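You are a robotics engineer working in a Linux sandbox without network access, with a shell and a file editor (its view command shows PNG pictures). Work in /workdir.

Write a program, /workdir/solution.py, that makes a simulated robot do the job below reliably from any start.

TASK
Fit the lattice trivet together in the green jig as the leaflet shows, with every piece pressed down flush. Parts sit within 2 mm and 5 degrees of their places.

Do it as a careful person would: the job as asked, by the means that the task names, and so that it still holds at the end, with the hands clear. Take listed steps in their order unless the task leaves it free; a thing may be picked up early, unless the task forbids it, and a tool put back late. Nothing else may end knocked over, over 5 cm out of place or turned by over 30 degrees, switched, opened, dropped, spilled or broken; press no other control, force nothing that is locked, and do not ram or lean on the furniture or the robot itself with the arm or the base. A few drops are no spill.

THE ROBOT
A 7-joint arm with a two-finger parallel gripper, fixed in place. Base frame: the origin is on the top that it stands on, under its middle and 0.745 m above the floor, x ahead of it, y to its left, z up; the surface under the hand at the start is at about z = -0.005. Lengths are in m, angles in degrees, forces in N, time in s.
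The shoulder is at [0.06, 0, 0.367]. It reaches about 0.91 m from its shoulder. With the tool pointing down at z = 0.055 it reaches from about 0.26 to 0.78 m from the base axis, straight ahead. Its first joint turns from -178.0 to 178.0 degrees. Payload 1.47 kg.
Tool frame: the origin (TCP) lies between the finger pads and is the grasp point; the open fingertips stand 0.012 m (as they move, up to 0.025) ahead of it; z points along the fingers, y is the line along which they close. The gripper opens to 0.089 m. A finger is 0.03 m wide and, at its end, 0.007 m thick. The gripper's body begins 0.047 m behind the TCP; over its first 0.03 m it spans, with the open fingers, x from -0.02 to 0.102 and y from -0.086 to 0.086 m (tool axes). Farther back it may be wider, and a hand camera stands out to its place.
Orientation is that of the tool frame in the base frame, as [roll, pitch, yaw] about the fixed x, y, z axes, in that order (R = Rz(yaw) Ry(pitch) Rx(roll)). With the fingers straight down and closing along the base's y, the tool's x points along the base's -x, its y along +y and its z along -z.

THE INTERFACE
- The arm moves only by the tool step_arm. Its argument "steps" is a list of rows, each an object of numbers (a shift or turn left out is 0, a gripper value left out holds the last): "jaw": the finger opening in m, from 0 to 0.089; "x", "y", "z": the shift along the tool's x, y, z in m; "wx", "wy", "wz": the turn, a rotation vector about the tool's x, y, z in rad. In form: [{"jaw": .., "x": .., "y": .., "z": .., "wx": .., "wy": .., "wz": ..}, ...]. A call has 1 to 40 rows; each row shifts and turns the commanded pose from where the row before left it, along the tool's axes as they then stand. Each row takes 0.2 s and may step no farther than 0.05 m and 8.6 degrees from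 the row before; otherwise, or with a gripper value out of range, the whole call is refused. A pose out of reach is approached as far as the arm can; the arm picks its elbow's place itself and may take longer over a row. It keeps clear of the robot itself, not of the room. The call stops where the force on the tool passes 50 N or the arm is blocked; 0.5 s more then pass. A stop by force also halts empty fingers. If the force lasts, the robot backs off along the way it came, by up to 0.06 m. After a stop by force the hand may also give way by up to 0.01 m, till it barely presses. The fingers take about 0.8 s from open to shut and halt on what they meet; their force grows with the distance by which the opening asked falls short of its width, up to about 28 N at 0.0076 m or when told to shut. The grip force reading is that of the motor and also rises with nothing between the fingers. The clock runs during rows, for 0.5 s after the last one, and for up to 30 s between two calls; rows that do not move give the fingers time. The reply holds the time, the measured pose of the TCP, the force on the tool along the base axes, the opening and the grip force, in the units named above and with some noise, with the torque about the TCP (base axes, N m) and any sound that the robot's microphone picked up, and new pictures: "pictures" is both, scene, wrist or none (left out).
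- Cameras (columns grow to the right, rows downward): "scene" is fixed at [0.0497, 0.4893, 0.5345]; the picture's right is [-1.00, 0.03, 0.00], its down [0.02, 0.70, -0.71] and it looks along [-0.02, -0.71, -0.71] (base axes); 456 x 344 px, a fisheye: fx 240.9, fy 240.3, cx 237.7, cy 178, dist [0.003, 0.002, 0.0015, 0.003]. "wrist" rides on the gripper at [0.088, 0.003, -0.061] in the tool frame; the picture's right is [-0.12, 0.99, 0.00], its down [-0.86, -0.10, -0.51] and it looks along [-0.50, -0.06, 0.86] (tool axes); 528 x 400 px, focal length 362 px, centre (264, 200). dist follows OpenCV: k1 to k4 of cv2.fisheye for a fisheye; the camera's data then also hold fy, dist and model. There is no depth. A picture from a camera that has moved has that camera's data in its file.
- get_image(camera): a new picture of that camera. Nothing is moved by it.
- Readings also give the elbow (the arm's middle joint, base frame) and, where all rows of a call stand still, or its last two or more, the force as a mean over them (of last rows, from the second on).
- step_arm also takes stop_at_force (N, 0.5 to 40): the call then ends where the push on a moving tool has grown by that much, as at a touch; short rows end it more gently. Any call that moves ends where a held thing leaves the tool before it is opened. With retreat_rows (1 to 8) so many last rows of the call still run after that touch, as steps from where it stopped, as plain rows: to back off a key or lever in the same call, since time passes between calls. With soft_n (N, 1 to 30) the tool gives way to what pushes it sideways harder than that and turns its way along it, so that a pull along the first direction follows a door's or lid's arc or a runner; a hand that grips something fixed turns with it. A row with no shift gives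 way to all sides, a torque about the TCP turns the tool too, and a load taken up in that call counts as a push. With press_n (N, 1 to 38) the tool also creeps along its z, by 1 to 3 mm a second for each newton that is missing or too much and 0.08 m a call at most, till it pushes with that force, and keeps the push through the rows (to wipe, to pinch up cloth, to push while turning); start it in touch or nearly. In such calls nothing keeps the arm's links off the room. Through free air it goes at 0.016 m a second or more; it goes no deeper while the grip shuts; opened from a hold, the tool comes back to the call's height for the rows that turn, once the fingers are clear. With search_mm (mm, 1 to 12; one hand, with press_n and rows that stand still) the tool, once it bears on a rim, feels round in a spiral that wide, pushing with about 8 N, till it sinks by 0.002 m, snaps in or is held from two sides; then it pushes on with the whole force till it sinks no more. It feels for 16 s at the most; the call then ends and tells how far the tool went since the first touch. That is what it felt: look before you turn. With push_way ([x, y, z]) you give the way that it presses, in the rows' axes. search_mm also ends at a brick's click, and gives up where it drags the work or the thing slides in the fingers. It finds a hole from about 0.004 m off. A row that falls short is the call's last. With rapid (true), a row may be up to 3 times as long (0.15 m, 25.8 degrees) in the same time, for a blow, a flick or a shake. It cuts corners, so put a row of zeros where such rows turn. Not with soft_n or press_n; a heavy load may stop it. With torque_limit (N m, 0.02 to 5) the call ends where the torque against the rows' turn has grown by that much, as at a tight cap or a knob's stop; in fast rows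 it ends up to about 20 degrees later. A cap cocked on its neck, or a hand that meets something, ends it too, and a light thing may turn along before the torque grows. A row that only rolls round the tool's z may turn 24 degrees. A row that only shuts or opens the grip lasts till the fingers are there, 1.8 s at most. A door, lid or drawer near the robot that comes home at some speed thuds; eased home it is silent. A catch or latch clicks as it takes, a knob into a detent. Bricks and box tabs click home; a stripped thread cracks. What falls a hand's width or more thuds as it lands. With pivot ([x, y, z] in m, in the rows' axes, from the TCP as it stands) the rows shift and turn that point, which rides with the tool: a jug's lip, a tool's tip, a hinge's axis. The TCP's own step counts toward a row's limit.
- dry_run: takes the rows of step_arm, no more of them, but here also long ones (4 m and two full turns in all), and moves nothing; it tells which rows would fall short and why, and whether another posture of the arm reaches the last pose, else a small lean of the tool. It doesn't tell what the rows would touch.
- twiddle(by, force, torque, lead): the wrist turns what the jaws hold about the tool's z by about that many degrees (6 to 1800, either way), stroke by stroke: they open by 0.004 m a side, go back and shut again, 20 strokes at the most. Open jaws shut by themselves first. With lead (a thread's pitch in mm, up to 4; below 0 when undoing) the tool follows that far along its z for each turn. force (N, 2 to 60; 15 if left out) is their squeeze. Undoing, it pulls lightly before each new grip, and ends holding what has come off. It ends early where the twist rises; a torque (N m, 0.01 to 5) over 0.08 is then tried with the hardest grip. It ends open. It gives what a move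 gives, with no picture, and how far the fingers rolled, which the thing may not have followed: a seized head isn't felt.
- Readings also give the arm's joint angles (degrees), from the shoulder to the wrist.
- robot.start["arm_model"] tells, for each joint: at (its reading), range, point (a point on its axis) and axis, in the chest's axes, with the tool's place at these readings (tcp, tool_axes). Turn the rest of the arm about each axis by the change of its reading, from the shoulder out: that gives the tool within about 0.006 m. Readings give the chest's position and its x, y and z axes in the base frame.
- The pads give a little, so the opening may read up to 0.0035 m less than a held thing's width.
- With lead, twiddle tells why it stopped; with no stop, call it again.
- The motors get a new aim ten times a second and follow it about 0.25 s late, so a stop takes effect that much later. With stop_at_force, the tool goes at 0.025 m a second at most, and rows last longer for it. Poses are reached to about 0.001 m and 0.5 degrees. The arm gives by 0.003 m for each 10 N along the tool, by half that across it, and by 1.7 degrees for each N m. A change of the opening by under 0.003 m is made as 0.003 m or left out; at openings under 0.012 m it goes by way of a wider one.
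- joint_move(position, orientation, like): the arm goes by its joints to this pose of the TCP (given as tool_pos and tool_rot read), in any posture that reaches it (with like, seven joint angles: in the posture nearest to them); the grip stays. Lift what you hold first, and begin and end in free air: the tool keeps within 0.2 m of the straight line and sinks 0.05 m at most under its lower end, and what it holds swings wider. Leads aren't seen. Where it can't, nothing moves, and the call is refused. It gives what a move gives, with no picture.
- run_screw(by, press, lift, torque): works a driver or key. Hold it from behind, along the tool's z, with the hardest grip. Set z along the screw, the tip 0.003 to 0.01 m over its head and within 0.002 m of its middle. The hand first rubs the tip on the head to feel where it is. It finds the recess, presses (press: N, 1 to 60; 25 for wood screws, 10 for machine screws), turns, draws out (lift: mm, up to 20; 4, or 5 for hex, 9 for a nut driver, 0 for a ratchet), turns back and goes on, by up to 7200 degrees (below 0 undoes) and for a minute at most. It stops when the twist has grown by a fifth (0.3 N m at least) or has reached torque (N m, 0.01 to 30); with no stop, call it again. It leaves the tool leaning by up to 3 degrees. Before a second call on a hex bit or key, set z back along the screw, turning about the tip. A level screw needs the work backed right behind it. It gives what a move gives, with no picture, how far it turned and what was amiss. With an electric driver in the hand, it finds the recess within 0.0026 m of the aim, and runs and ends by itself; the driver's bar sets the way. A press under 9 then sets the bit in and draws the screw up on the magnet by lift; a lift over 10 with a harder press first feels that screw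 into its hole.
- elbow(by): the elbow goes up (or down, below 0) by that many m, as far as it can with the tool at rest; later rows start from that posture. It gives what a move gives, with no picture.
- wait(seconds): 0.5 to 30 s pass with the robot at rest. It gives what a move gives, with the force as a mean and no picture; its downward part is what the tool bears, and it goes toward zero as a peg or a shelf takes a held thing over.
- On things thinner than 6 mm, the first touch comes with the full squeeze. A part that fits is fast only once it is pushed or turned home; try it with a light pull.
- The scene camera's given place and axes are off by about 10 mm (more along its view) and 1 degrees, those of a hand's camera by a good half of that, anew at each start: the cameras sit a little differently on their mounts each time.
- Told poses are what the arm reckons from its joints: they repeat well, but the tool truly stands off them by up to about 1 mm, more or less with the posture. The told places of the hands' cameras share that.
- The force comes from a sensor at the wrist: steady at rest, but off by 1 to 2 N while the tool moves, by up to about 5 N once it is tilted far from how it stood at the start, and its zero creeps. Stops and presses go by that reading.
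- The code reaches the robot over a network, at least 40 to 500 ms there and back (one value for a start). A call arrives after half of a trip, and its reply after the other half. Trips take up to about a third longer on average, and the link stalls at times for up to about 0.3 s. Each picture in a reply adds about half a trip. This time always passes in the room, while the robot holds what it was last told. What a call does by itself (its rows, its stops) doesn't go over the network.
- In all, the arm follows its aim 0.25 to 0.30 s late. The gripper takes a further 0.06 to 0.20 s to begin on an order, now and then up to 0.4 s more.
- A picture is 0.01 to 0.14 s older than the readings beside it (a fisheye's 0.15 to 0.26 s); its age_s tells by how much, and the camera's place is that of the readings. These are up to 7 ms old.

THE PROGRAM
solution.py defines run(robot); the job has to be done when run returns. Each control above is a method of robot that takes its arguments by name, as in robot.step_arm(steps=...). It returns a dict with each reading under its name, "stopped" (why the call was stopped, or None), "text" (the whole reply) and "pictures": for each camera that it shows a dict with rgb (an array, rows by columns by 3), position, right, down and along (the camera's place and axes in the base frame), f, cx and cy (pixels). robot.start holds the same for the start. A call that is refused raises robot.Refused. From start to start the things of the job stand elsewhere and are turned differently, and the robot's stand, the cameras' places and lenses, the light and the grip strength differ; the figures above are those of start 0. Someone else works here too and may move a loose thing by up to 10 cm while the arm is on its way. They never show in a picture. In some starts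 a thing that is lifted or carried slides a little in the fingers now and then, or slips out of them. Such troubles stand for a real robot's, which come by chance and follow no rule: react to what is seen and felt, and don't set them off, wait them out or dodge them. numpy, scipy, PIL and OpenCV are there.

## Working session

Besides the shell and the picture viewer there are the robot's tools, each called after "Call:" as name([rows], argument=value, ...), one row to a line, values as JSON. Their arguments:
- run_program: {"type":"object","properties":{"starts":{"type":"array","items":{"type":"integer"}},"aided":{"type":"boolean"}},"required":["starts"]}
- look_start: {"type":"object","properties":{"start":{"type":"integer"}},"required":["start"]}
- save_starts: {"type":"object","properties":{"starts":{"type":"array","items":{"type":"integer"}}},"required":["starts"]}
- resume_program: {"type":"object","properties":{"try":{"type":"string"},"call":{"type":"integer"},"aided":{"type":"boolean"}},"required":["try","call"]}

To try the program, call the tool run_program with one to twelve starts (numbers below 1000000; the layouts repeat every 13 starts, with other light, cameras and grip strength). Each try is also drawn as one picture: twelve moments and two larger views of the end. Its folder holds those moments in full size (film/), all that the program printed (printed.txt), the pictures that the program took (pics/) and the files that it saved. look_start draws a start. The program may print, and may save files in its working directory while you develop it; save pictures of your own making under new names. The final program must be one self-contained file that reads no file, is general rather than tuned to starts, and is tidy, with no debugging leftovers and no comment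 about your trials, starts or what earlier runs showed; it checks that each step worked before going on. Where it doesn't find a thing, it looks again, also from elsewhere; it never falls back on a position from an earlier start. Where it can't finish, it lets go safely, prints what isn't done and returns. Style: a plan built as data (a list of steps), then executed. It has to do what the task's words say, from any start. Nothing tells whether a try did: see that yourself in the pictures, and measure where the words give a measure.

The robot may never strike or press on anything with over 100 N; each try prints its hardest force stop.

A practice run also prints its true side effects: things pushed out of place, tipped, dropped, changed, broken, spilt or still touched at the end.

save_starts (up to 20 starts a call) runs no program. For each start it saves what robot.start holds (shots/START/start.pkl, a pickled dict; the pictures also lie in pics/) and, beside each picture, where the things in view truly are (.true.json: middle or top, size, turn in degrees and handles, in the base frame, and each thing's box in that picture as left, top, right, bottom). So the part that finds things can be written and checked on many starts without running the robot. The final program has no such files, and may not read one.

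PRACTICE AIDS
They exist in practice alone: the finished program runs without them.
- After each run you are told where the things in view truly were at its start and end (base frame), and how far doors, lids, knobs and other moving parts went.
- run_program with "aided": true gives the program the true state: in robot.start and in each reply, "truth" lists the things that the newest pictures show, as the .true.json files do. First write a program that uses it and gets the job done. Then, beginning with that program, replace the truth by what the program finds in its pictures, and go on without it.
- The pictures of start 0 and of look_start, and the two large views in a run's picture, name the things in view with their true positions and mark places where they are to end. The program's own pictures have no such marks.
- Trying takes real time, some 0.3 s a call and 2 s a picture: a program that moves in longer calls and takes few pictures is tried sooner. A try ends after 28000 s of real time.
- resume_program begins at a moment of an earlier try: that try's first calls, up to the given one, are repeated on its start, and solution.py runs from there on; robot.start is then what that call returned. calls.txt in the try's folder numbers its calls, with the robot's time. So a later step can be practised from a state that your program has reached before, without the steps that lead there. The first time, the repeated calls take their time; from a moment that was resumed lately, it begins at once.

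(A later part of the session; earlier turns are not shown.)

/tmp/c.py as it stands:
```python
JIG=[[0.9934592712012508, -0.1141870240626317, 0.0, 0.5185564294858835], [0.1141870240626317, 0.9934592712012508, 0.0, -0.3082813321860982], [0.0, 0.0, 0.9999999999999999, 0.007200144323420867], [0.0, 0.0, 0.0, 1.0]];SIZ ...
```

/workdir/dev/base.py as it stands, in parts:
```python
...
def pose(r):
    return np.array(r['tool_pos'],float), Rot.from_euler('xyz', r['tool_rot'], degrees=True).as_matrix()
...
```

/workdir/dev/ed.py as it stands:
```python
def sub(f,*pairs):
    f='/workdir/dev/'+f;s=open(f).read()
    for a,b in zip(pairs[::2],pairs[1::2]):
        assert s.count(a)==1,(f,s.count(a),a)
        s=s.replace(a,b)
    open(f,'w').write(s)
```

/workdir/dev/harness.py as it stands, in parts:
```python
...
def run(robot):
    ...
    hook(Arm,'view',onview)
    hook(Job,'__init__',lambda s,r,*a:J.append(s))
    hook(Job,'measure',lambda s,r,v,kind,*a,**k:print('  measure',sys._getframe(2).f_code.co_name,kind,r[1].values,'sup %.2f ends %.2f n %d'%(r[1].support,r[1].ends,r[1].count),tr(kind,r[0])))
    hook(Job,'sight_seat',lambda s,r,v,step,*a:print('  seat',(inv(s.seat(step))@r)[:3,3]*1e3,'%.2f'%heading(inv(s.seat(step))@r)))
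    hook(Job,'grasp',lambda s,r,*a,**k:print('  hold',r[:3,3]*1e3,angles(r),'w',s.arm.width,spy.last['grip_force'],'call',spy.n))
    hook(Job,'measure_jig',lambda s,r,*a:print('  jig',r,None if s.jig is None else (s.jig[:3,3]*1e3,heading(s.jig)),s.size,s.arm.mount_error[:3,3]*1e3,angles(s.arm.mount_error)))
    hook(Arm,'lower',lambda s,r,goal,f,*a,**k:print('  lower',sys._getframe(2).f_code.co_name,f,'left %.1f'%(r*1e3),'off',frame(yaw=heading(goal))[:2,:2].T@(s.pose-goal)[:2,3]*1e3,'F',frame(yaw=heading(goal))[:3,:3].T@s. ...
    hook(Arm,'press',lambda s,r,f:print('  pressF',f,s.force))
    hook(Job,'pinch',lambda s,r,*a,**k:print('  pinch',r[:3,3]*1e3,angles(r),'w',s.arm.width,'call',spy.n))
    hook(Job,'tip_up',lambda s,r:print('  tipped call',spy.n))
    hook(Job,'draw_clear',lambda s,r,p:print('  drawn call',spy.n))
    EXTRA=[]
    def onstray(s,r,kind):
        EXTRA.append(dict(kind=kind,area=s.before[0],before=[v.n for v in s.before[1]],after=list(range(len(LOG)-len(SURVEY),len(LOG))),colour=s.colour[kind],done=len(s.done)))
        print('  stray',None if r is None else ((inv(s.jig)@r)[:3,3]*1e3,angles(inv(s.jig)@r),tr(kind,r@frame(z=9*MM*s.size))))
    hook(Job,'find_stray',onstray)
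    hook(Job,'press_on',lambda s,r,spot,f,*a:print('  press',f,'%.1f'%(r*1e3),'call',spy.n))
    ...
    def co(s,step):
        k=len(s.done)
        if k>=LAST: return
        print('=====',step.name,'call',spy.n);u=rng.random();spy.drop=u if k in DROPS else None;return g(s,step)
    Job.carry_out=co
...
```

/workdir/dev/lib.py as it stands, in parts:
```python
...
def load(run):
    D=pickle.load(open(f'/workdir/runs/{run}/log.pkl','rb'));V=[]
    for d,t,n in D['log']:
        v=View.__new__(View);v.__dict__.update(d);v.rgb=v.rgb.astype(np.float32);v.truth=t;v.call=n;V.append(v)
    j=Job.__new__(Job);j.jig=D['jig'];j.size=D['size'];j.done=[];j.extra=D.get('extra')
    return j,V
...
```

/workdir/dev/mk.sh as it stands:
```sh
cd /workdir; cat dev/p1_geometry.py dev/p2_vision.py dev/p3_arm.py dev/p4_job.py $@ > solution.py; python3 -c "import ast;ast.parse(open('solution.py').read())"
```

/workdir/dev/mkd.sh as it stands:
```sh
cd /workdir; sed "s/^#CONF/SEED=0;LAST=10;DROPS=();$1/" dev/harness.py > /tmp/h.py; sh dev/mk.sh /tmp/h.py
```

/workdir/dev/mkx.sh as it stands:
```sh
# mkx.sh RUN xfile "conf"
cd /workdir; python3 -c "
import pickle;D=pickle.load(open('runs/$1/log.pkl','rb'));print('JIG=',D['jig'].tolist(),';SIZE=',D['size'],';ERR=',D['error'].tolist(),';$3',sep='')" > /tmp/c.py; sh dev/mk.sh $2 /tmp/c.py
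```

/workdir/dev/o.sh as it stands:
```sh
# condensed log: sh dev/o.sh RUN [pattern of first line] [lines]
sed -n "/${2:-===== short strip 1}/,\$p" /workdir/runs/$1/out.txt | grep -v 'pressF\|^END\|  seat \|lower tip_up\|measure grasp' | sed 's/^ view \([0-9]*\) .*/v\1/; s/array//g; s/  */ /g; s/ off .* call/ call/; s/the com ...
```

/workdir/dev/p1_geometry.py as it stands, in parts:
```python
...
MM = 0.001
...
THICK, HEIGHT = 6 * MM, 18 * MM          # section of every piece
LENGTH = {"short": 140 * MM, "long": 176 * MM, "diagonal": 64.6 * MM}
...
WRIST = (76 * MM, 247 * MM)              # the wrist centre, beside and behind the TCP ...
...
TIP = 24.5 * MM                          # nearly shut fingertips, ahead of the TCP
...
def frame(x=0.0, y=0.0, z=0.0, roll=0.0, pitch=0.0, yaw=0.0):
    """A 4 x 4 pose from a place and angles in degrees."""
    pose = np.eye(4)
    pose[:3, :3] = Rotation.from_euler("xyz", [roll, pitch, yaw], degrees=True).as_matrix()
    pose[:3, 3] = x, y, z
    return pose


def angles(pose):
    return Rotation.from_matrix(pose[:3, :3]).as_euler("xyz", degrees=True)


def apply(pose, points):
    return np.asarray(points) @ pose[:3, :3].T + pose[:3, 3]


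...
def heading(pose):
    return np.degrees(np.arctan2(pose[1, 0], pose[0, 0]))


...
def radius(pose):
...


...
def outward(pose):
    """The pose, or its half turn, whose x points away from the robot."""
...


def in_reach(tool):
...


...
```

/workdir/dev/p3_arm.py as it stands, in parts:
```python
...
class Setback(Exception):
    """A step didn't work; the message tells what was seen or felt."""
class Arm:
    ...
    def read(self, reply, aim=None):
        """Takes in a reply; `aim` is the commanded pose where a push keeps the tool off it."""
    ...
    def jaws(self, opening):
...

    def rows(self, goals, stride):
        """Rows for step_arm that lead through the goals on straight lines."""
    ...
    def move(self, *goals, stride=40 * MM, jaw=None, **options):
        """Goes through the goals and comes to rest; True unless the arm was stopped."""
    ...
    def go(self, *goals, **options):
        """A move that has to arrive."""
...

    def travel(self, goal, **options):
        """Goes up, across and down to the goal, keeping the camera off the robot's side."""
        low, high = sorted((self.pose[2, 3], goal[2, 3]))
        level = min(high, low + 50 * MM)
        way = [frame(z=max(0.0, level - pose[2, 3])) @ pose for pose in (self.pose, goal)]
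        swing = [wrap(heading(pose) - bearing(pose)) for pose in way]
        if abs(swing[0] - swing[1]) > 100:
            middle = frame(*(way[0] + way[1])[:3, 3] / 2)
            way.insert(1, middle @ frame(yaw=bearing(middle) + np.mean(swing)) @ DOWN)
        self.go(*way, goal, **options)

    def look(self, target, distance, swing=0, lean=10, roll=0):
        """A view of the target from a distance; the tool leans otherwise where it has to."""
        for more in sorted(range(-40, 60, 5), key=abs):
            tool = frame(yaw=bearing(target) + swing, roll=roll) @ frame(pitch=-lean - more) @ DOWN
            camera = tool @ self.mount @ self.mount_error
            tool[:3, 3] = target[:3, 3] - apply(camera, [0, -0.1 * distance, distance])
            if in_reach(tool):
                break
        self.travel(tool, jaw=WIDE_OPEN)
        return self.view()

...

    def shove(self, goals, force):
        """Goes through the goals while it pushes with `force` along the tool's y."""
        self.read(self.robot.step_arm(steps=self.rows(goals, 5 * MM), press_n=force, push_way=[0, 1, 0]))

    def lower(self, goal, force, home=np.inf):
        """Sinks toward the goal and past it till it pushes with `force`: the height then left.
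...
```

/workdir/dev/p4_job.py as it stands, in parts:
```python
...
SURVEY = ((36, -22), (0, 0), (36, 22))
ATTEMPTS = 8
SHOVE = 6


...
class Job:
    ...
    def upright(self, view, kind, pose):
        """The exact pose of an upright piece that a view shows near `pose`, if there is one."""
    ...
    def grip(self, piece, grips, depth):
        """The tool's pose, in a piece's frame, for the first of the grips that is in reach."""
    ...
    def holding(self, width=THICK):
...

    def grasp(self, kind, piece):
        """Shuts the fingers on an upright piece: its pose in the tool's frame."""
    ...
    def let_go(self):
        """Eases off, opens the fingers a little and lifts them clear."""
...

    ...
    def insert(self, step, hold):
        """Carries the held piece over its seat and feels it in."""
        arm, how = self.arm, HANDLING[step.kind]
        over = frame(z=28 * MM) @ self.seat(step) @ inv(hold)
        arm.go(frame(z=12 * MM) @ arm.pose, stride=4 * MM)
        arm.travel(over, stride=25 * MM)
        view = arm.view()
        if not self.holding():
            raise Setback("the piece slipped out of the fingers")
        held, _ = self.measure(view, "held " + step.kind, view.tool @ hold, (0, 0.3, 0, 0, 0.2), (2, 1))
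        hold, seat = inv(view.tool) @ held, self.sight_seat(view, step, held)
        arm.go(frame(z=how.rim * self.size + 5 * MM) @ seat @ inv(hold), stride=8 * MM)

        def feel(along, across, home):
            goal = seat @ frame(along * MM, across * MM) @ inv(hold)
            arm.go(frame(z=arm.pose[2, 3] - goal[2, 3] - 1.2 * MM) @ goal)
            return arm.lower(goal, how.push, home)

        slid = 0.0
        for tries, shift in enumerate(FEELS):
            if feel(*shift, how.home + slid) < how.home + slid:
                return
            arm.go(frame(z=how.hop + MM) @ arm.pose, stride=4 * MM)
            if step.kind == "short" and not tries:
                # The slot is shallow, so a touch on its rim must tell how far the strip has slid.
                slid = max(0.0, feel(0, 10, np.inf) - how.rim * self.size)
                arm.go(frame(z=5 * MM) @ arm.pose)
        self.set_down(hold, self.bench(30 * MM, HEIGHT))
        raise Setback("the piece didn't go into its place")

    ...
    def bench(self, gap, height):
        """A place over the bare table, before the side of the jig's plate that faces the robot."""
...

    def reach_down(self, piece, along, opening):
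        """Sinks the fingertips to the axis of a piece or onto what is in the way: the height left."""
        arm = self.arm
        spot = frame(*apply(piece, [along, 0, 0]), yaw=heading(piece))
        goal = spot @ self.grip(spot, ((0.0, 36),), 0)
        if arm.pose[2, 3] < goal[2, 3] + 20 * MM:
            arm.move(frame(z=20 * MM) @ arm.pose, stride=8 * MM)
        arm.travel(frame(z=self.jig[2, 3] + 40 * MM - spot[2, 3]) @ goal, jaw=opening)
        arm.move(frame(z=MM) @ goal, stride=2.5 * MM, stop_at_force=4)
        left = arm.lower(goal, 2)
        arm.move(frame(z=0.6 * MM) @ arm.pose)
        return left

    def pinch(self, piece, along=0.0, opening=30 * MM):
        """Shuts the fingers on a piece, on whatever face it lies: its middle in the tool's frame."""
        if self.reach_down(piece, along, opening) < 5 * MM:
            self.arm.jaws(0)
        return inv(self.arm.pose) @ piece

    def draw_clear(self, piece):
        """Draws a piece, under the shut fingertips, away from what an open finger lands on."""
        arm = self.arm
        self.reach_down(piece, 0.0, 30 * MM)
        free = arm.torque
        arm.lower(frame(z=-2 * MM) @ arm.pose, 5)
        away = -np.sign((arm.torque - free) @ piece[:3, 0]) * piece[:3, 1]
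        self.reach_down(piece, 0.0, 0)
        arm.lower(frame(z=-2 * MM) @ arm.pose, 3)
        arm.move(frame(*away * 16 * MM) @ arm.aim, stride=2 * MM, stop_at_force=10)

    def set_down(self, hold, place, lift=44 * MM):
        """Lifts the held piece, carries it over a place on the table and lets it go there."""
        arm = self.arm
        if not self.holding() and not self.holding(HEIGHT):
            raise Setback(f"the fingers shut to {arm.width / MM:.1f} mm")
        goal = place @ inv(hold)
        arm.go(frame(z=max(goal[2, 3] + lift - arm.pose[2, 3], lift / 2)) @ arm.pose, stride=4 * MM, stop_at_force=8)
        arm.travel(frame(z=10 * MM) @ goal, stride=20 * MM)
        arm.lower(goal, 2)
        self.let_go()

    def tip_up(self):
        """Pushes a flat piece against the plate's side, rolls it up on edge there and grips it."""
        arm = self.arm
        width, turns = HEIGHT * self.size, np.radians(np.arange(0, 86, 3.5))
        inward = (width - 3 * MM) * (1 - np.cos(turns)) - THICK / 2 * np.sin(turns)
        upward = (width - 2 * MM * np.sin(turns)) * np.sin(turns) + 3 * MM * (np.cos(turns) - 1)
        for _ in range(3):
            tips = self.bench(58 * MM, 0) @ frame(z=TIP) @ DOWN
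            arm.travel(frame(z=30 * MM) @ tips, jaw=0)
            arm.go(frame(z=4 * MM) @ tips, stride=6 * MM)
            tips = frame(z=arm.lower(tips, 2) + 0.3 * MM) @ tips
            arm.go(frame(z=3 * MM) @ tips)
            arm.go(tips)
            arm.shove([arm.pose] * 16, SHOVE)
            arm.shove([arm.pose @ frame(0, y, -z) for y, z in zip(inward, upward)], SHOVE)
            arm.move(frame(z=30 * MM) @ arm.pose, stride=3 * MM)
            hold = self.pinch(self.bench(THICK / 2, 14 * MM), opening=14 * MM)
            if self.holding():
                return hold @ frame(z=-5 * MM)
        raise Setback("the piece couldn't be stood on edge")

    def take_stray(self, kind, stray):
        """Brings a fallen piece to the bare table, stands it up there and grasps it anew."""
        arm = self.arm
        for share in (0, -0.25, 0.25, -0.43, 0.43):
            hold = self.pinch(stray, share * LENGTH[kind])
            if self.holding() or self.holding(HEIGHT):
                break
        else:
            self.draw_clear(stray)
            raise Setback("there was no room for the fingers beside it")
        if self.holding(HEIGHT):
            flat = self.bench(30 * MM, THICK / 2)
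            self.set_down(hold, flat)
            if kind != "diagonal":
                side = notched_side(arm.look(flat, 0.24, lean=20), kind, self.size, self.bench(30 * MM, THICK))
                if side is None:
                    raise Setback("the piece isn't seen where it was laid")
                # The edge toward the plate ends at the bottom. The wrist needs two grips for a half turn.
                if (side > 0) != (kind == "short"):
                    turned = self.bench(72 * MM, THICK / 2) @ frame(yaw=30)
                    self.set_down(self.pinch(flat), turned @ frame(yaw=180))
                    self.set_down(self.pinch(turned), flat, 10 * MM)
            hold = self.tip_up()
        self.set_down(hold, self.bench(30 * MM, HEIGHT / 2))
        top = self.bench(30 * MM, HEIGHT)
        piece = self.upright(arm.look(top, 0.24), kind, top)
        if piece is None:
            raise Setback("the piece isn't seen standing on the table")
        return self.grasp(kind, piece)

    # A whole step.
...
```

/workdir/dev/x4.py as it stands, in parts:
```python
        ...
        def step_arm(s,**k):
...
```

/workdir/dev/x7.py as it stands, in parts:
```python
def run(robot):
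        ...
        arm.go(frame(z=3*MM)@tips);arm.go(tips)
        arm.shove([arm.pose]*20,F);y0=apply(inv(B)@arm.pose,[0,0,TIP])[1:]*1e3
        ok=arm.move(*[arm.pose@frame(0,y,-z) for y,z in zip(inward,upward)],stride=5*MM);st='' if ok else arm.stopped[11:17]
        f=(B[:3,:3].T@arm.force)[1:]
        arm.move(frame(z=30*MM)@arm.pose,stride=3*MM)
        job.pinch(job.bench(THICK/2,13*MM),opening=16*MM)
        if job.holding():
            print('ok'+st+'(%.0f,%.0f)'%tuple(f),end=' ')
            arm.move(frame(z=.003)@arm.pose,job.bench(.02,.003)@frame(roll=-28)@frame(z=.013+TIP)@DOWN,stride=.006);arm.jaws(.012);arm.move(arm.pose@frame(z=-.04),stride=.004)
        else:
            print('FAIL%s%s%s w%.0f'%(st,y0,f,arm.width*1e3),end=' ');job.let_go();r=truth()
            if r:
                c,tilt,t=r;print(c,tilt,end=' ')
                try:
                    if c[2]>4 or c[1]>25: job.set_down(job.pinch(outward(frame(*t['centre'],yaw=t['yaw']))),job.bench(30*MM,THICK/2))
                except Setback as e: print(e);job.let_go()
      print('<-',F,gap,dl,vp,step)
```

```bash
cd /workdir && python3 - <<'E'
exec(open('/workdir/dev/ed.py').read())
sub('p3_arm.py','''    def shove(self, goals, force):
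        """Goes through the goals while it pushes with `force` along the tool's y."""
        self.read(self.robot.step_arm(steps=self.rows(goals, 5 * MM), press_n=force, push_way=[0, 1, 0]))
''','''    def shove(self, force):
        """Creeps along the tool's y till it pushes with `force`."""
        self.read(self.robot.step_arm(steps=[{}] * 24, press_n=force, push_way=[0, 1, 0]))
''')
sub('p4_job.py','\nSHOVE = 6','','np.arange(0, 86, 3.5)','np.arange(0, 89, 4)',
'(width - 3 * MM) * (1 - np.cos(turns)) - THICK / 2 * np.sin(turns)','(width - 1.4 * MM) * (1 - np.cos(turns)) - (THICK - 2 * MM) * np.sin(turns)',
'(width - 2 * MM * np.sin(turns)) * np.sin(turns) + 3 * MM * (np.cos(turns) - 1)','(width - 2.7 * MM) * np.sin(turns)',
'arm.lower(tips, 2) + 0.3 * MM','arm.lower(tips, 2) + 0.6 * MM',
'''            arm.shove([arm.pose] * 16, SHOVE)
            arm.shove([arm.pose @ frame(0, y, -z) for y, z in zip(inward, upward)], SHOVE)
''','''            arm.shove(6)
            arm.move(*[arm.pose @ frame(0, y, -z) for y, z in zip(inward, upward)])
''','self.bench(THICK / 2, 14 * MM), opening=14 * MM)','self.bench(THICK / 2, 13 * MM), opening=16 * MM)','hold @ frame(z=-5 * MM)','hold @ frame(z=-4 * MM)',
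'''            if self.holding() or self.holding(HEIGHT):
                break
''','''            if self.holding() or self.holding(HEIGHT) or apply(hold, [share * LENGTH[kind], 0, 0])[2] < TIP + MM:
                break
''','''        piece = self.upright(arm.look(top, 0.24), kind, top)
        if piece is None:
            raise Setback("the piece isn't seen standing on the table")
        return self.grasp(kind, piece)
''','''        view = arm.look(top, 0.24)
        for along in (0, -7, 7, -14, 14, -21, 21):
            piece = self.upright(view, kind, outward(top @ frame(along * MM)))
            if piece is not None:
                return self.grasp(kind, piece)
        raise Setback("the piece isn't seen standing on the table")
''')
E
sed -i 's/lower tip_up/lower tip_up\\|lower reach_down/' dev/o.sh; sh dev/mkd.sh "LAST=10;DROPS=(3,4,5,6,7,8,9);ATTEMPTS=5"; python3 - <<'E'
s=open('/workdir/dev/harness.py').read()
s=s.replace("spy.drop=u if k in DROPS else None;return g(s,step)","spy.drop=u if k in DROPS else None;return g(s,step)")
E
```

```text
(no output)
```

Call:
run_program(starts=[1,3,4,9], aided=true)

```text
start 1: the program ran to its end; ended at 1500 s after 810 calls; force stops 2, the hardest at 50 N; side effects: none; picture: runs/033_start1/film.png
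truly, at the start (base frame, m): short trivet strip middle [0.649, -0.16, 0.012], turned 166.0 degrees; long trivet strip middle [0.742, -0.436, 0.012], turned -33.0 degrees; short trivet strip middle [0.638, -0.204, 0.012], turned 166.0 degrees; long trivet strip middle [0.717, -0.474, 0.012], turned -33.0 degrees; short trivet strip middle [0.627, -0.249, 0.012], turned 166.0 degrees; long trivet strip middle [0.692, -0.513, 0.012], turned -33.0 degrees; pale diagonal middle [0.263, -0.15, 0.012], turned -10.0 degrees; pale diagonal middle [0.255, -0.195, 0.012], turned -10.0 degrees; pale diagonal middle [0.247, -0.24, 0.012], turned -10.0 degrees; pale diagonal middle [0.24, -0.286, 0.012], turned -10.0 degrees; short strip holder middle [0.638, -0.204, 0.0], turned 166.0 degrees; diagonal holder middle [0.251, -0.218, 0.0], turned 170.0 degrees
truly, at the end (base frame, m): short trivet strip middle [0.388, -0.398, 0.014], turned 87.0 degrees; long trivet strip middle [0.441, -0.401, 0.014], turned 177.0 degrees; short trivet strip middle [0.441, -0.401, 0.014], turned 87.0 degrees; long trivet strip middle [0.438, -0.454, 0.014], turned -3.0 degrees; short trivet strip middle [0.494, -0.404, 0.014], turned 87.0 degrees; long trivet strip middle [0.444, -0.348, 0.014], turned -3.0 degrees; pale diagonal middle [0.45, -0.274, -0.005], turned -2.0 degrees; pale diagonal middle [0.255, -0.195, 0.012], turned -10.0 degrees; pale diagonal middle [0.247, -0.24, 0.012], turned -10.0 degrees; pale diagonal middle [0.24, -0.286, 0.012], turned -10.0 degrees; short strip holder middle [0.638, -0.204, 0.0], turned 166.0 degrees; diagonal holder middle [0.251, -0.218, 0.0], turned 170.0 degrees; long strip holder middle [0.726, -0.448, 0.0], turned 146.0 degrees; leaflet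 middle [0.354, -0.611, 0.116], turned 179.0 degrees
long strip 1: the arm stopped: injected drop
long strip 2: the arm stopped: injected drop
long strip 3: the arm stopped: injected drop
long strip 3: its top is +7.3 mm off flush
diagonal 1: the arm stopped: injected drop
diagonal 1: the piece couldn't be stood on edge
diagonal 1: there was no room for the fingers beside it
diagonal 1: there was no room for the fingers beside it
diagonal 1: there was no room for the fingers beside it
Stopped: diagonal 1 couldn't be fitted. Not done: diagonal 1, diagonal 2, diagonal 3, diagonal 4.

start 3: the program ran to its end; ended at 647 s after 350 calls; force stops 0; side effects: none; picture: runs/033_start3/film.png
truly, at the start (base frame, m): short trivet strip middle [0.6, -0.118, 0.018], turned 164.0 degrees; long trivet strip middle [0.678, -0.414, 0.018], turned 6.0 degrees; short trivet strip middle [0.588, -0.16, 0.018], turned 164.0 degrees; long trivet strip middle [0.683, -0.458, 0.018], turned 6.0 degrees; short trivet strip middle [0.576, -0.203, 0.018], turned 164.0 degrees; long trivet strip middle [0.688, -0.502, 0.018], turned 6.0 degrees; pale diagonal middle [0.254, -0.306, 0.018], turned -47.0 degrees; pale diagonal middle [0.222, -0.336, 0.018], turned -47.0 degrees; pale diagonal middle [0.19, -0.367, 0.018], turned -47.0 degrees; pale diagonal middle [0.158, -0.397, 0.018], turned -47.0 degrees; short strip holder middle [0.588, -0.16, 0.008], turned 164.0 degrees; diagonal holder middle [0.206, -0.351, 0.008], turned 133.0 degrees
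truly, at the end (base frame, m): short trivet strip middle [0.458, -0.392, 0.02], turned 89.0 degrees; long trivet strip middle [0.458, -0.392, 0.02], turned -1.0 degrees; short trivet strip middle [0.408, -0.391, 0.02], turned 89.0 degrees; long trivet strip middle [0.452, -0.275, 0.003], turned 0.0 degrees; short trivet strip middle [0.509, -0.393, 0.02], turned 89.0 degrees; long trivet strip middle [0.68, -0.471, 0.018], turned -4.0 degrees; pale diagonal middle [0.254, -0.306, 0.018], turned -47.0 degrees; pale diagonal middle [0.222, -0.336, 0.018], turned -47.0 degrees; pale diagonal middle [0.19, -0.367, 0.018], turned -47.0 degrees; pale diagonal middle [0.158, -0.397, 0.018], turned -47.0 degrees; short strip holder middle [0.588, -0.161, 0.008], turned 164.0 degrees; diagonal holder middle [0.206, -0.351, 0.008], turned 133.0 degrees; leaflet middle [0.334, -0.598, 0.127], turned -178.0 degrees; long strip holder middle [0.683, -0.428, 0.008], turned 176.0 degrees; worn sleeve middle [0.024, -0.34, 0.037], turned -169.0 degrees
long strip 1: the arm stopped: injected drop
long strip 2: the arm stopped: injected drop
long strip 2: the fingers shut to 0.0 mm
long strip 2: the fingers shut to 0.0 mm
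long strip 2: the fingers shut to 0.0 mm
long strip 2: the fingers shut to 0.0 mm
Stopped: long strip 2 couldn't be fitted. Not done: long strip 2, long strip 3, diagonal 1, diagonal 2, diagonal 3, diagonal 4.

start 4: the program ran to its end; ended at 1002 s after 645 calls; force stops 0; side effects: none; picture: runs/033_start4/film.png
truly, at the start (base frame, m): short trivet strip middle [0.163, 0.613, 0.017], turned -76.0 degrees; long trivet strip middle [0.406, 0.678, 0.017], turned 77.0 degrees; short trivet strip middle [0.205, 0.623, 0.017], turned -76.0 degrees; long trivet strip middle [0.448, 0.668, 0.017], turned 77.0 degrees; short trivet strip middle [0.247, 0.633, 0.017], turned -76.0 degrees; long trivet strip middle [0.49, 0.658, 0.017], turned 77.0 degrees; pale diagonal middle [0.188, 0.207, 0.017], turned 76.0 degrees; pale diagonal middle [0.23, 0.197, 0.017], turned 76.0 degrees; pale diagonal middle [0.272, 0.187, 0.017], turned 76.0 degrees; pale diagonal middle [0.314, 0.177, 0.017], turned 76.0 degrees; leaflet middle [0.576, 0.354, 0.122], turned -96.0 degrees; diagonal holder middle [0.251, 0.192, 0.007], turned -104.0 degrees; short strip holder middle [0.205, 0.623, 0.007], turned -76.0 degrees; long strip holder middle [0.448, 0.668, 0.007], turned -103.0 degrees
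truly, at the end (base frame, m): short trivet strip middle [0.365, 0.354, 0.019], turned 177.0 degrees; long trivet strip middle [0.367, 0.404, 0.019], turned 87.0 degrees; short trivet strip middle [0.367, 0.404, 0.019], turned 177.0 degrees; long trivet strip middle [0.417, 0.402, 0.019], turned 87.0 degrees; short trivet strip middle [0.37, 0.454, 0.019], turned 177.0 degrees; long trivet strip middle [0.317, 0.406, 0.019], turned 87.0 degrees; pale diagonal middle [0.188, 0.207, 0.017], turned 76.0 degrees; pale diagonal middle [0.23, 0.197, 0.017], turned 76.0 degrees; pale diagonal middle [0.272, 0.187, 0.017], turned 76.0 degrees; pale diagonal middle [0.314, 0.177, 0.017], turned 76.0 degrees
short strip 2: the arm stopped: stopped in row 8: the held thing left the tool; the commanded pose is now the measured one
long strip 1: the arm stopped: injected drop
long strip 2: the arm stopped: injected drop
long strip 3: the arm stopped: injected drop
diagonal 1: the arm fell short of its goal
diagonal 1: the arm fell short of its goal
diagonal 1: the arm fell short of its goal
diagonal 1: the arm fell short of its goal
diagonal 1: the arm fell short of its goal
Stopped: diagonal 1 couldn't be fitted. Not done: diagonal 1, diagonal 2, diagonal 3, diagonal 4.

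start 9: the program ran to its end; ended at 775 s after 531 calls; force stops 0; side effects: none; picture: runs/033_start9/film.png
truly, at the start (base frame, m): short trivet strip middle [0.694, -0.119, 0.014], turned 168.0 degrees; long trivet strip middle [0.699, -0.373, 0.014], turned -9.0 degrees; short trivet strip middle [0.685, -0.161, 0.014], turned 168.0 degrees; long trivet strip middle [0.692, -0.415, 0.014], turned -9.0 degrees; short trivet strip middle [0.67, -0.202, 0.014], turned 168.0 degrees; long trivet strip middle [0.685, -0.458, 0.014], turned -9.0 degrees; pale diagonal middle [0.247, -0.228, 0.014], turned -38.0 degrees; diagonal holder middle [0.208, -0.279, 0.004], turned 142.0 degrees
truly, at the end (base frame, m): short trivet strip middle [0.506, -0.372, 0.016], turned 90.0 degrees; long trivet strip middle [0.457, -0.372, 0.016], turned 0.0 degrees; short trivet strip middle [0.457, -0.372, 0.016], turned 90.0 degrees; long trivet strip middle [0.457, -0.421, 0.016], turned 0.0 degrees; short trivet strip middle [0.408, -0.372, 0.016], turned 90.0 degrees; long trivet strip middle [0.458, -0.247, -0.001], turned 0.0 degrees; short strip holder middle [0.685, -0.161, 0.004], turned 168.0 degrees; diagonal holder middle [0.208, -0.279, 0.004], turned 142.0 degrees; long strip holder middle [0.692, -0.416, 0.004], turned 171.0 degrees; leaflet middle [0.35, -0.591, 0.123], turned 180.0 degrees
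long strip 1: the arm stopped: injected drop
long strip 2: the arm stopped: injected drop
long strip 3: the arm stopped: injected drop
long strip 3: the fingers shut to 0.0 mm
long strip 3: the fingers shut to 0.0 mm
long strip 3: the fingers shut to 0.0 mm
long strip 3: the fingers shut to 0.0 mm
Stopped: long strip 3 couldn't be fitted. Not done: long strip 3, diagonal 1, diagonal 2, diagonal 3, diagonal 4.
```

```bash
cd /workdir && F='measure seated\|press \|measure insert\|measure upright'; sh dev/o.sh 033_start3 "===== long strip 2" 30 | grep -v "$F"; echo; sh dev/o.sh 033_start9 "===== long strip 3" 20 | grep -v "$F"; echo;  sh dev/o.sh 033_start1 "===== diagonal 1" 36 | grep -v "$F"; echo; sed -n '/===== diagonal 1/,$p' runs/033_start4/out.txt | grep -v measure | head -7; grep "lower reach_down" runs/033_start9/out.txt | tail -4;  grep "lower reach_down" runs/033_start1/out.txt | tail -8; sh dev/o.sh 033_start1 "===== long strip 3" 40 | grep -B6 -A6 "off flush"
```

```text
===== long strip 2 call 205
v38 v39 v40 v41  hold [25.83 0. 18.57] [180. -6. 0.] w 0.006 27.4 call 223
 INJECT 0.15752486712942237 call 224
long strip 2: the arm stopped: injected drop
v43 v44 v45  stray (([199.28, -46.79, 6.91]), ([-0. , 1.38, 5.7 ]), 'TRUE [-10.6 1.4 -0.2] yaw -0 tilt 90')
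 pinch [ 0.09 1.22 28.63] [179. -11.48 0.07] w 0.0176 call 251
 lower set_down 2 left 0.5 call 260
v46  side 1
 pinch [ 0.16 -0.15 27.92] [-179.7 0. -0.23] w 0.0 call 272
long strip 2: the fingers shut to 0.0 mm
v48 v49 v50  stray (([ -3.32, 120.33, -4.01]), ([ 0. , -0.69, -0.24]), 'TRUE [-6.2 1.6 -3.9] yaw 1 tilt 90')
 pinch [-1.43 0.24 23.11] [179.6 0.59 -0.6 ] w 0.0 call 294
long strip 2: the fingers shut to 0.0 mm
v52 v53 v54  stray (([ -4.45, 114.59, -4.93]), ([ 0. , -0.63, -0.07]), 'TRUE [-5.9 1.3 -3. ] yaw 0 tilt 90')
 pinch [-0.22 -1.56 24.63] [-180. 0.13 -0.06] w 0.0 call 315
long strip 2: the fingers shut to 0.0 mm
v56 v57 v58  stray (([ -4.29, 114.26, -4.14]), ([ 0. , -0.23, 0.04]), 'TRUE [-6. 1.6 -3.8] yaw 0 tilt 90')
 pinch [ 0.63 -0.55 29.53] [-179.6 0.13 -0.17] w 0.0 call 336
 pinch [44.09 -1.18 22.94] [-179.39 0.72 0.94] w 0.0 call 344
long strip 2: the fingers shut to 0.0 mm
Stopped: long strip 2 couldn't be fitted. Not done: long strip 2, long strip 3, diagonal 1, diagonal 2, diagonal 3, diagonal 4.
cpu 16.963747414

===== long strip 3 call 397
v57 v58 v59 v60  hold [24.83 0. 23.3 ] [180. -12.3 0. ] w 0.0056 20.3 call 415
 INJECT 0.42509436397378064 call 416
long strip 3: the arm stopped: injected drop
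v62 v63 v64  stray (([114.73, -35.27, 8.9 ]), ([-0. , 5.04, -6.71]), 'TRUE [0.5 1.4 5.9] yaw -0 tilt 89')
 pinch [ 0.49 0.31 20.9 ] [179.09 -5.34 0.51] w 0.0168 call 440
 lower set_down 2 left 3.1 call 447
v65  side 1
 pinch [-0.58 0.55 27.23] [179.9 -0.1 0.12] w 0.0 call 458
long strip 3: the fingers shut to 0.0 mm
v67 v68 v69  stray (([ 16.57, 114.06, -5.64]), ([ 0. , -1.1 , -0.04]), 'TRUE [-15.2 1.3 -2.4] yaw 1 tilt 90')
 pinch [ 0.69 -1.02 24.33] [-179.2 1.4 0.08] w 0.0 call 480
long strip 3: the fingers shut to 0.0 mm
v71 v72 v73  stray (([ 12.91, 116.7 , -5.69]), ([ 0. , -1.12, -0.85]), 'TRUE [-11.6 1.5 -2.4] yaw 1 tilt 90')
 pinch [-0.71 -0.08 24.19] [-179.8 1.12 -0.12] w 0.0 call 502
long strip 3: the fingers shut to 0.0 mm

===== diagonal 1 call 513
v68 v69 v70 v71  hold [ 0.03 0. 16.34] [180. -0.1 0. ] w 0.0064 27.4 call 534
 INJECT 0.22681087482642603 call 535
diagonal 1: the arm stopped: injected drop
v73 v74 v75  stray (([-107.35, 132.05, -11. ]), ([ 0. , 0.58, 19.17]), 'TRUE [0.9 1. 1.4] yaw 0 tilt 90')
 pinch [-0.91 1.13 24.5 ] [-179.9 -0.88 0.11] w 0.0184 call 557
 lower set_down 2 left -1.7 call 569
 pinch [ 0.37 0.51 25.18] [-179.99 0.9 0.38] w 0.0 call 589
 pinch [ 0.28 -0.16 23.89] [179.4 -0.1 0.08] w 0.0 call 606
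 pinch [ 0.28 -0.52 24.38] [179.8 0.4 0.08] w 0.0 call 623
diagonal 1: the piece couldn't be stood on edge
v77 v78 v79  stray (([ 0.3 , 110.14, -7.26]), ([-0. , 4.74, 0.94]), 'TRUE [ 2.8 -1.1 -2.1] yaw -0 tilt 90')
 pinch [ 0.5 -0.87 31.96] [-179.7 -4.74 -0.19] w 0.0301 call 643
 pinch [16.07 -0.96 32.33] [179.9 -4.64 0.35] w 0.0301 call 648
 pinch [-15.91 -0.51 32.26] [179.9 -4.74 -0.25] w 0.0301 call 653
 pinch [27.73 -0.8 31.66] [-179.8 -4.74 0.12] w 0.0 call 660
 pinch [-26.09 -1.03 32.22] [179.8 -4.84 0.16] w 0.0301 call 666
 lower draw_clear 5 left 1.4 call 675
 lower draw_clear 3 left 1.9 call 682
 drawn call 683
diagonal 1: there was no room for the fingers beside it
v81 v82 v83  stray (([ 0.1 , 118.62, -10.56]), ([-0. , 5.06, 1.37]), 'TRUE [2. 2.4 1.1] yaw -1 tilt 90')
 pinch [-0.05 -1.14 35.96] [180. -4.86 -0.09] w 0.0296 call 703
 pinch [16.63 -2.4 35.51] [-179.4 -5.66 -0.15] w 0.0296 call 709
 pinch [-15.92 -3.03 28.58] [-179.69 -5.66 -1.02] w 0.0 call 716
 !! 717 stopped in row 3: the held thing left the tool; 
 pinch [28.21 -2.23 35.46] [180. -5.06 0.01] w 0.0301 call 722
 pinch [-27.56 -0.29 35.46] [180. -5.06 0.01] w 0.0296 call 727
 lower draw_clear 5 left 0.5 call 735

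===== diagonal 1 call 601
 view 76 call 604 t 930.4 [97.5, 22.5, -38.5, 91.0, 20.2, 52.4, -14.8]
 view 77 call 607 t 936.4 [79.4, -54.8, -31.4, 148.7, -31.5, 68.4, 22.9]
 view 78 call 610 t 941.5 [74.2, -44.0, -46.0, 169.5, -45.2, 43.0, 27.4]
   !! 611 out of reach, approached as far as the arm can: row 9 (row 9: the arm would meet the robot's body; short by 0.
diagonal 1: the arm fell short of its goal
 view 79 call 617 t 953.5 [81.3, -52.1, -50.6, 170.9, -51.7, 49.4, 31.4]
  lower reach_down 2 left 1.2 off [0.33 0.41] F [-0.8  0.1  2.3] T [ 0.    0.04 -0.04] call 456
  lower reach_down 2 left -1.7 off [ 0.04 -0.08] F [-0.3  1.5  3.2] T [-0.01  0.02 -0.02] call 478
  lower reach_down 2 left -1.8 off [0.51 0.4 ] F [-2.01  0.68  4.7 ] T [-0.08  0.01 -0.06] call 500
  lower reach_down 2 left -4.5 off [0.16 0.07] F [-0.1 -0.3 -0.6] T [ 0.06 -0.02 -0.01] call 523
  lower reach_down 2 left 3.9 off [ 0.24 -0.34] F [-0.87 -0.83  5.8 ] T [ 0.    0.   -0.01] call 740
  lower reach_down 2 left 9.8 off [ 0.21 -0.92] F [-0.9  -0.11  5.5 ] T [-0.09  0.03 -0.03] call 763
  lower reach_down 2 left 8.7 off [-0.19 -0.39] F [-2.6  -0.14  6.7 ] T [-0.12  0.01 -0.04] call 769
  lower reach_down 2 left 11.0 off [-0.32 -0.06] F [-1.32  0.98  3.7 ] T [-0.1   0.02 -0.03] call 774
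  lower reach_down 2 left 7.8 off [-0.07 -1.17] F [-2.4   0.16  5.9 ] T [-0.13  0.05 -0.05] call 780
  lower reach_down 2 left 11.7 off [ 0.19 -0.66] F [-2.    0.27  5.2 ] T [-0.12  0.04 -0.03] call 786
  lower reach_down 2 left 10.0 off [-0.   -0.22] F [-1.41  0.88  3.  ] T [-0.03 -0.06 -0.02] call 791
  lower reach_down 2 left 3.1 off [ 0.5  -0.11] F [-1.53  1.68  7.2 ] T [ 0.05 -0.07 -0.01] call 800
v60 v61 v62 v63  hold [26.84 0. 25.71] [180. -16. 0.] w 0.0064 27.6 call 473
 INJECT 0.8822539225467521 call 474
long strip 3: the arm stopped: injected drop
v64  measure seated long [ 0.64 0.27 0.68 -0.05 0.11] sup 0.96 ends 0.50 n 124 TRUE [-1.2 -0.3 8.6] yaw 0 tilt 0
 press 20 7.5 call 486
 press 36 7.3 call 492
long strip 3: its top is +7.3 mm off flush
v65  measure seated long [ 0.02 1.09 0.71 -0. -0.16] sup 0.92 ends 0.00 n 124 TRUE [-3.6 -0.3 8.5] yaw -0 tilt 0
 press 20 7.8 call 503
 press 36 -0.9 call 509
 !! 511 stopped in row 5: the force on the tool passed its limit at 50 N (the readings are from after the stop); the c
 press 20 -1.0 call 513
===== diagonal 1 call 513
```

```bash
cd /workdir && python3 - <<'E'
import json,glob,collections
C=collections.Counter()
for f in glob.glob('shots/*/pics/*.true.json'):
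    D=json.load(open(f));D=D if isinstance(D,list) else D.get('things',D)
    for t in D:
        if 'pale' in t['name'] or 'trivet' in t['name']: C[t['name'],t.get('tilt')]+=1
print(C)
E
cat > dev/x8.py <<'E'


def run(robot):
    np.set_printoptions(suppress=True,precision=3,linewidth=200)
    robot.start['pictures']=robot.get_image(camera='wrist')['pictures']
    job=Job(robot);arm=job.arm;job.jig=np.array(JIG);job.size=SIZE;arm.mount_error=np.array(ERR)
    bench=job.bench(0,0)
    area=frame(*(0.45*frame(.188,.207)+0.35*job.jig+0.2*bench)[:2,3],bench[2,3])
    def move(*goals,stride=.04,jaw=None):
        rows=arm.rows(goals,stride);r=robot.dry_run(steps=rows)
        print(len(rows),[g[:3,3] for g in goals],radius(goals[-1]@frame(z=-WRIST[1])));print(r);raise Setback('')
    arm.move=move;print(arm.pose[:3,3],radius(area))
    for lean,roll in SURVEY:
        try: arm.look(area,.5,0,lean,roll)
        except Setback: pass
E
sh dev/mkx.sh 033_start4 dev/x8.py pass
```

```text
Counter({('pale diagonal', 0): 248, ('short trivet strip', 0): 198, ('long trivet strip', 0): 198})
```

Call:
resume_program(try="033_start4", call=610)

```text
start 4: the program ran to its end; ended at 942 s after 4 calls; force stops 0; side effects: none; picture: runs/034_start4/film.png
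truly, at the start (base frame, m): short trivet strip middle [0.163, 0.613, 0.017], turned -76.0 degrees; long trivet strip middle [0.406, 0.678, 0.017], turned 77.0 degrees; short trivet strip middle [0.205, 0.623, 0.017], turned -76.0 degrees; long trivet strip middle [0.448, 0.668, 0.017], turned 77.0 degrees; short trivet strip middle [0.247, 0.633, 0.017], turned -76.0 degrees; long trivet strip middle [0.49, 0.658, 0.017], turned 77.0 degrees; pale diagonal middle [0.188, 0.207, 0.017], turned 76.0 degrees; pale diagonal middle [0.23, 0.197, 0.017], turned 76.0 degrees; pale diagonal middle [0.272, 0.187, 0.017], turned 76.0 degrees; pale diagonal middle [0.314, 0.177, 0.017], turned 76.0 degrees; leaflet middle [0.576, 0.354, 0.122], turned -96.0 degrees; diagonal holder middle [0.251, 0.192, 0.007], turned -104.0 degrees; short strip holder middle [0.205, 0.623, 0.007], turned -76.0 degrees; long strip holder middle [0.448, 0.668, 0.007], turned -103.0 degrees
truly, at the end (base frame, m): short trivet strip middle [0.365, 0.354, 0.019], turned 177.0 degrees; long trivet strip middle [0.367, 0.404, 0.019], turned 87.0 degrees; short trivet strip middle [0.367, 0.404, 0.019], turned 177.0 degrees; long trivet strip middle [0.417, 0.402, 0.019], turned 87.0 degrees; short trivet strip middle [0.37, 0.454, 0.019], turned 177.0 degrees; long trivet strip middle [0.317, 0.406, 0.019], turned 87.0 degrees; pale diagonal middle [0.188, 0.207, 0.017], turned 76.0 degrees; pale diagonal middle [0.23, 0.197, 0.017], turned 76.0 degrees; pale diagonal middle [0.272, 0.187, 0.017], turned 76.0 degrees; pale diagonal middle [0.314, 0.177, 0.017], turned 76.0 degrees; diagonal holder middle [0.251, 0.192, 0.007], turned -104.0 degrees; worn sleeve middle [0.28, -0.054,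 0.036], turned -135.0 degrees; leaflet middle [0.576, 0.354, 0.122], turned -96.0 degrees; drum washer middle [0.247, -0.231, 0.124], turned -93.0 degrees; new sleeve middle [0.247, -0.231, 0.082], turned -93.0 degrees
[0.282 0.172 0.206] 0.3787552346857537
10 [array([0.282, 0.172, 0.256]), array([0.097, 0.279, 0.379]), array([0.097, 0.279, 0.379])] 0.2245921871833574
{'stopped': None, 'text': "would fall short: row 9 (row 9: the arm would meet the robot's body; short by 0.013 m and 2.0 degrees; no clear posture reaches the last pose from here; it does with the tool turned by [4.0, 12.0, 8.0] degrees about the base axes)", 'would fall short': "row 9 (row 9: the arm would meet the robot's body; short by 0.013 m and 2.0 degrees; no clear posture reaches the last pose from here; it does with the tool turned by [4.0, 12.0, 8.0] degrees about the base axes)", 'pictures': {}}
11 [array([0.282, 0.172, 0.256]), array([0.365, 0.411, 0.395]), array([0.365, 0.411, 0.395])] 0.5121408678853872
{'stopped': None, 'text': 'every row is in reach', 'every row is in reach': '', 'pictures': {}}
8 [array([0.282, 0.172, 0.256]), array([0.346, 0.115, 0.357]), array([0.346, 0.115, 0.357])] 0.273462368192511
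{'stopped': None, 'text': 'every row is in reach', 'every row is in reach': '', 'pictures': {}}
```

```bash
cd /workdir && python3 - <<'E'
exec(open('/workdir/dev/ed.py').read())
sub('p3_arm.py','''    def travel(self, goal, **options):
        """Goes up, across and down to the goal, keeping the camera off the robot's side."""
''','''    def way(self, goal):
        """Poses that lead up, across and down to the goal, keeping the camera off the robot's side."""
''','''        self.go(*way, goal, **options)
''','''        return way + [goal]

    def travel(self, goal, **options):
        self.go(*self.way(goal), **options)

    def can_travel(self, goal):
        rows = self.rows(self.way(goal), 50 * MM)[:40]
        return in_reach(goal) and "would fall short" not in self.robot.dry_run(steps=rows)
''','''            if in_reach(tool):''','''            if self.can_travel(tool):''')
s=open('dev/p4_job.py').read()
a=s.index("    def reach_down(self");b=s.index("    def tip_up")
new='''    def reach_down(self, piece, along, opening):
        """Sinks the fingertips past the axis of a piece, or onto what is in the way: the height left."""
        arm = self.arm
        spot = frame(*apply(piece, [along, 0, 0]), yaw=heading(piece))
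        goal = spot @ self.grip(spot, ((0.0, 36),), 0)
        arm.travel(frame(z=self.jig[2, 3] + 40 * MM - spot[2, 3]) @ goal, jaw=opening)
        arm.move(frame(z=MM) @ goal, stride=2.5 * MM, stop_at_force=4)
        left = arm.lower(goal, 2)
        arm.move(frame(z=0.5 * MM) @ arm.pose)
        return left

    def pinch(self, piece, along=0.0, opening=28 * MM):
        """Lifts a piece, on whatever face it lies: its middle in the tool's frame, if it came along."""
        arm = self.arm
        if self.reach_down(piece, along, opening) < 5 * MM:
            arm.jaws(0)
        hold = inv(arm.pose) @ piece
        arm.move(frame(z=20 * MM) @ arm.pose, stride=4 * MM, stop_at_force=8)
        return hold if self.holding() or self.holding(HEIGHT) else None

    def draw_clear(self, piece):
        """Draws a piece, under the shut fingertips, away from what an open finger lands on."""
        arm = self.arm
        self.reach_down(piece, 0.0, 28 * MM)
        free = arm.torque
        arm.lower(frame(z=-2 * MM) @ arm.pose, 5)
        away = -np.sign((arm.torque - free) @ piece[:3, 0]) * piece[:3, 1]
        arm.go(frame(z=20 * MM) @ arm.pose)
        self.reach_down(piece, 0.0, 0)
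        arm.lower(frame(z=-2 * MM) @ arm.pose, 2)
        arm.move(frame(*away * 36 * MM) @ arm.aim, stride=3 * MM, stop_at_force=8)

    def set_down(self, hold, place):
        """Carries the held piece over a place on the table and lets it go there."""
        arm = self.arm
        if hold is None:
            raise Setback("the fingers didn't get hold of the piece")
        goal = place @ inv(hold)
        level = max(arm.pose[2, 3], goal[2, 3] + 44 * MM)
        arm.go(frame(z=level - arm.pose[2, 3]) @ arm.pose, stride=8 * MM)
        arm.travel(frame(z=10 * MM) @ goal, stride=20 * MM)
        arm.lower(frame(z=-2 * MM) @ goal, 2)
        self.let_go()

'''
open('dev/p4_job.py','w').write(s[:a]+new+s[b:])
sub('p4_job.py','''            if self.holding():
                return hold @''','''            if self.holding():
                return hold @''','''            if self.holding() or self.holding(HEIGHT) or apply(hold, [share * LENGTH[kind], 0, 0])[2] < TIP + MM:
''','''            if hold is not None:
''','"there was no room for the fingers beside it"','"the fingers found no hold where the piece lay"','flat = self.bench(30 * MM, THICK / 2)','flat = self.bench(BENCH, THICK / 2)','self.size, self.bench(30 * MM, THICK))','self.size, self.bench(BENCH, THICK))',
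'flat, 10 * MM)','flat)','self.bench(30 * MM, HEIGHT / 2)','self.bench(BENCH, HEIGHT / 2)','top = self.bench(30 * MM, HEIGHT)','top = self.bench(BENCH, HEIGHT)','self.set_down(hold, self.bench(30 * MM, HEIGHT))','self.set_down(hold, self.bench(BENCH, HEIGHT))',
'self.bench(58 * MM, 0)','self.bench(BENCH + 26 * MM, 0)','ATTEMPTS = 8','BENCH = 42 * MM     # how far from the plate a fallen piece is laid down\nATTEMPTS = 8')
sub('harness.py',"print('  pinch',r[:3,3]*1e3,angles(r),","print('  pinch',r is not None and (r[:3,3]*1e3,angles(r)),")
sub('x7.py',"job.bench(30*MM,THICK/2)","job.bench(26*MM,THICK/2)","arm.move(frame(z=.003)@arm.pose,job","arm.move(job")
E
sh dev/mkx.sh 033_start1 dev/x7.py 'NAME=\"pale\";VAR=[(6,1.4,2,2.7,4,4),(6,2,2,2.7,4,4),(8,2.6,3,2.7,4,4),(9,.3,2,2.7,4,4)]'
```

```text
(no output)
```

Call:
resume_program(try="033_start1", call=569, aided=true)

```text
start 1: the program crashed; ended at 1017 s after 11 calls; force stops 2, the hardest at 50 N; side effects: none; picture: runs/035_start1/film.png
truly, at the start (base frame, m): short trivet strip middle [0.649, -0.16, 0.012], turned 166.0 degrees; long trivet strip middle [0.742, -0.436, 0.012], turned -33.0 degrees; short trivet strip middle [0.638, -0.204, 0.012], turned 166.0 degrees; long trivet strip middle [0.717, -0.474, 0.012], turned -33.0 degrees; short trivet strip middle [0.627, -0.249, 0.012], turned 166.0 degrees; long trivet strip middle [0.692, -0.513, 0.012], turned -33.0 degrees; pale diagonal middle [0.263, -0.15, 0.012], turned -10.0 degrees; pale diagonal middle [0.255, -0.195, 0.012], turned -10.0 degrees; pale diagonal middle [0.247, -0.24, 0.012], turned -10.0 degrees; pale diagonal middle [0.24, -0.286, 0.012], turned -10.0 degrees; short strip holder middle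 [0.638, -0.204, 0.0], turned 166.0 degrees; diagonal holder middle [0.251, -0.218, 0.0], turned 170.0 degrees
truly, at the end (base frame, m): short trivet strip middle [0.388, -0.398, 0.014], turned 87.0 degrees; long trivet strip middle [0.441, -0.401, 0.014], turned 177.0 degrees; short trivet strip middle [0.441, -0.401, 0.014], turned 87.0 degrees; long trivet strip middle [0.438, -0.454, 0.014], turned -3.0 degrees; long trivet strip middle [0.444, -0.348, 0.014], turned -3.0 degrees; pale diagonal middle [0.449, -0.272, -0.005], turned -4.0 degrees; pale diagonal middle [0.255, -0.195, 0.012], turned -10.0 degrees; pale diagonal middle [0.247, -0.24, 0.012], turned -10.0 degrees; pale diagonal middle [0.24, -0.286, 0.012], turned -10.0 degrees; short strip holder middle [0.638, -0.204, 0.0], turned 166.0 degrees; diagonal holder middle [0.251, -0.218, 0.0], turned 170.0 degrees; long strip holder middle [0.726, -0.448, 0.0], turned 146.0 degrees; leaflet middle [0.354, -0.611, 0.116], turned 179.0 degrees
Traceback (most recent call last):
  File "solution.py", line 1021, in run
    arm.shove([arm.pose]*20,F);y0=apply(inv(B)@arm.pose,[0,0,TIP])[1:]*1e3
    ~~~~~~~~~^^^^^^^^^^^^^^^^^
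TypeError: Arm.shove() takes 2 positional arguments but 3 were given
```

```bash
cd /workdir && sed -i 's/arm.shove(\[arm.pose\]\*20,F)/arm.shove(F)/' dev/x7.py && sh dev/mkx.sh 033_start1 dev/x7.py 'NAME=\"pale\";VAR=[(6,1.4,2,2.7,4,4),(6,2,2,2.7,4,4),(8,2.6,3,2.7,4,4),(9,.3,2,2.7,4,4)]'
```

```text
(no output)
```

Call:
resume_program(try="033_start1", call=569, aided=true)

```text
start 1: the program ran to its end; ended at 1810 s after 349 calls; force stops 3, the hardest at 86 N; side effects: none; picture: runs/036_start1/film.png
truly, at the start (base frame, m): short trivet strip middle [0.649, -0.16, 0.012], turned 166.0 degrees; long trivet strip middle [0.742, -0.436, 0.012], turned -33.0 degrees; short trivet strip middle [0.638, -0.204, 0.012], turned 166.0 degrees; long trivet strip middle [0.717, -0.474, 0.012], turned -33.0 degrees; short trivet strip middle [0.627, -0.249, 0.012], turned 166.0 degrees; long trivet strip middle [0.692, -0.513, 0.012], turned -33.0 degrees; pale diagonal middle [0.263, -0.15, 0.012], turned -10.0 degrees; pale diagonal middle [0.255, -0.195, 0.012], turned -10.0 degrees; pale diagonal middle [0.247, -0.24, 0.012], turned -10.0 degrees; pale diagonal middle [0.24, -0.286, 0.012], turned -10.0 degrees; short strip holder middle [0.638, -0.204, 0.0], turned 166.0 degrees; diagonal holder middle [0.251, -0.218, 0.0], turned 170.0 degrees
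truly, at the end (base frame, m): short trivet strip middle [0.388, -0.398, 0.014], turned 87.0 degrees; long trivet strip middle [0.441, -0.401, 0.014], turned 177.0 degrees; short trivet strip middle [0.441, -0.401, 0.014], turned 87.0 degrees; long trivet strip middle [0.438, -0.454, 0.014], turned -3.0 degrees; short trivet strip middle [0.494, -0.404, 0.014], turned 87.0 degrees; long trivet strip middle [0.444, -0.348, 0.014], turned -3.0 degrees; pale diagonal middle [0.463, -0.289, -0.005], turned -3.0 degrees; pale diagonal middle [0.255, -0.195, 0.012], turned -10.0 degrees; pale diagonal middle [0.247, -0.24, 0.012], turned -10.0 degrees; pale diagonal middle [0.24, -0.286, 0.012], turned -10.0 degrees; leaflet middle [0.354, -0.611, 0.116], turned 179.0 degrees; diagonal holder middle [0.251, -0.218, 0.0], turned 170.0 degrees; short strip holder middle [0.638, -0.204, 0.0], turned 166.0 degrees; long strip holder middle [0.726, -0.448, 0.0], turned 146.0 degrees
FAIL[26.3  0.6][-0.1 -0.3] w0 [ 0.9 11.4  2.6] 90 FAIL[26.2  1. ][ 0.2 -0.4] w0 [-0.1 11.4  2.6] 90 ok(-0,-0) FAIL[22.1  6. ][-0.  -0.3] w0 [ 0.9 12.4  2.6] 90 <- 6 1.4 2 2.7 4
FAIL[26.2  2.7][-0.3 -0.4] w0 [ 0.9 11.4  2.6] 90 FAIL[26.1  1.9][-0.  -0.3] w0 [ 0.9 11.4  2.6] 90 ok(2,1) FAIL[25.8  1.6][ 0.1 -0.3] w0 [-1.2 13.3  2.6] 90 <- 6 2 2 2.7 4
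FAIL[25.8  2.1][ 0.1 -0.6] w0 [-1.1 11.3  2.6] 90 FAIL[26.   1.8][ 0.1 -0.4] w0 [-1.3 15.3  2.6] 90 FAIL[25.9  3.4][ 0.4 -0.2] w0 [-1.1 11.3  2.6] 90 FAIL[26.2  2.4][0.8 0. ] w0 [-1.1 11.3  2.6] 90 <- 8 2.6 3 2.7 4
FAIL[26.  -0.1][ 0.6 -0.5] w0 [-0.1 12.4  2.6] 90 FAIL[26.1  0.4][ 0.3 -0.1] w0 [ 0.6 16.4  2.6] 90 FAILrow 5:[26.2  0.1][2.2 6.7] w0 [16.8 14.4  2.6] 90 FAIL[26.2  0.1][2.1 3.5] w0 [15.7 15.4  2.6] 90 <- 9 0.3 2 2.7 4
```

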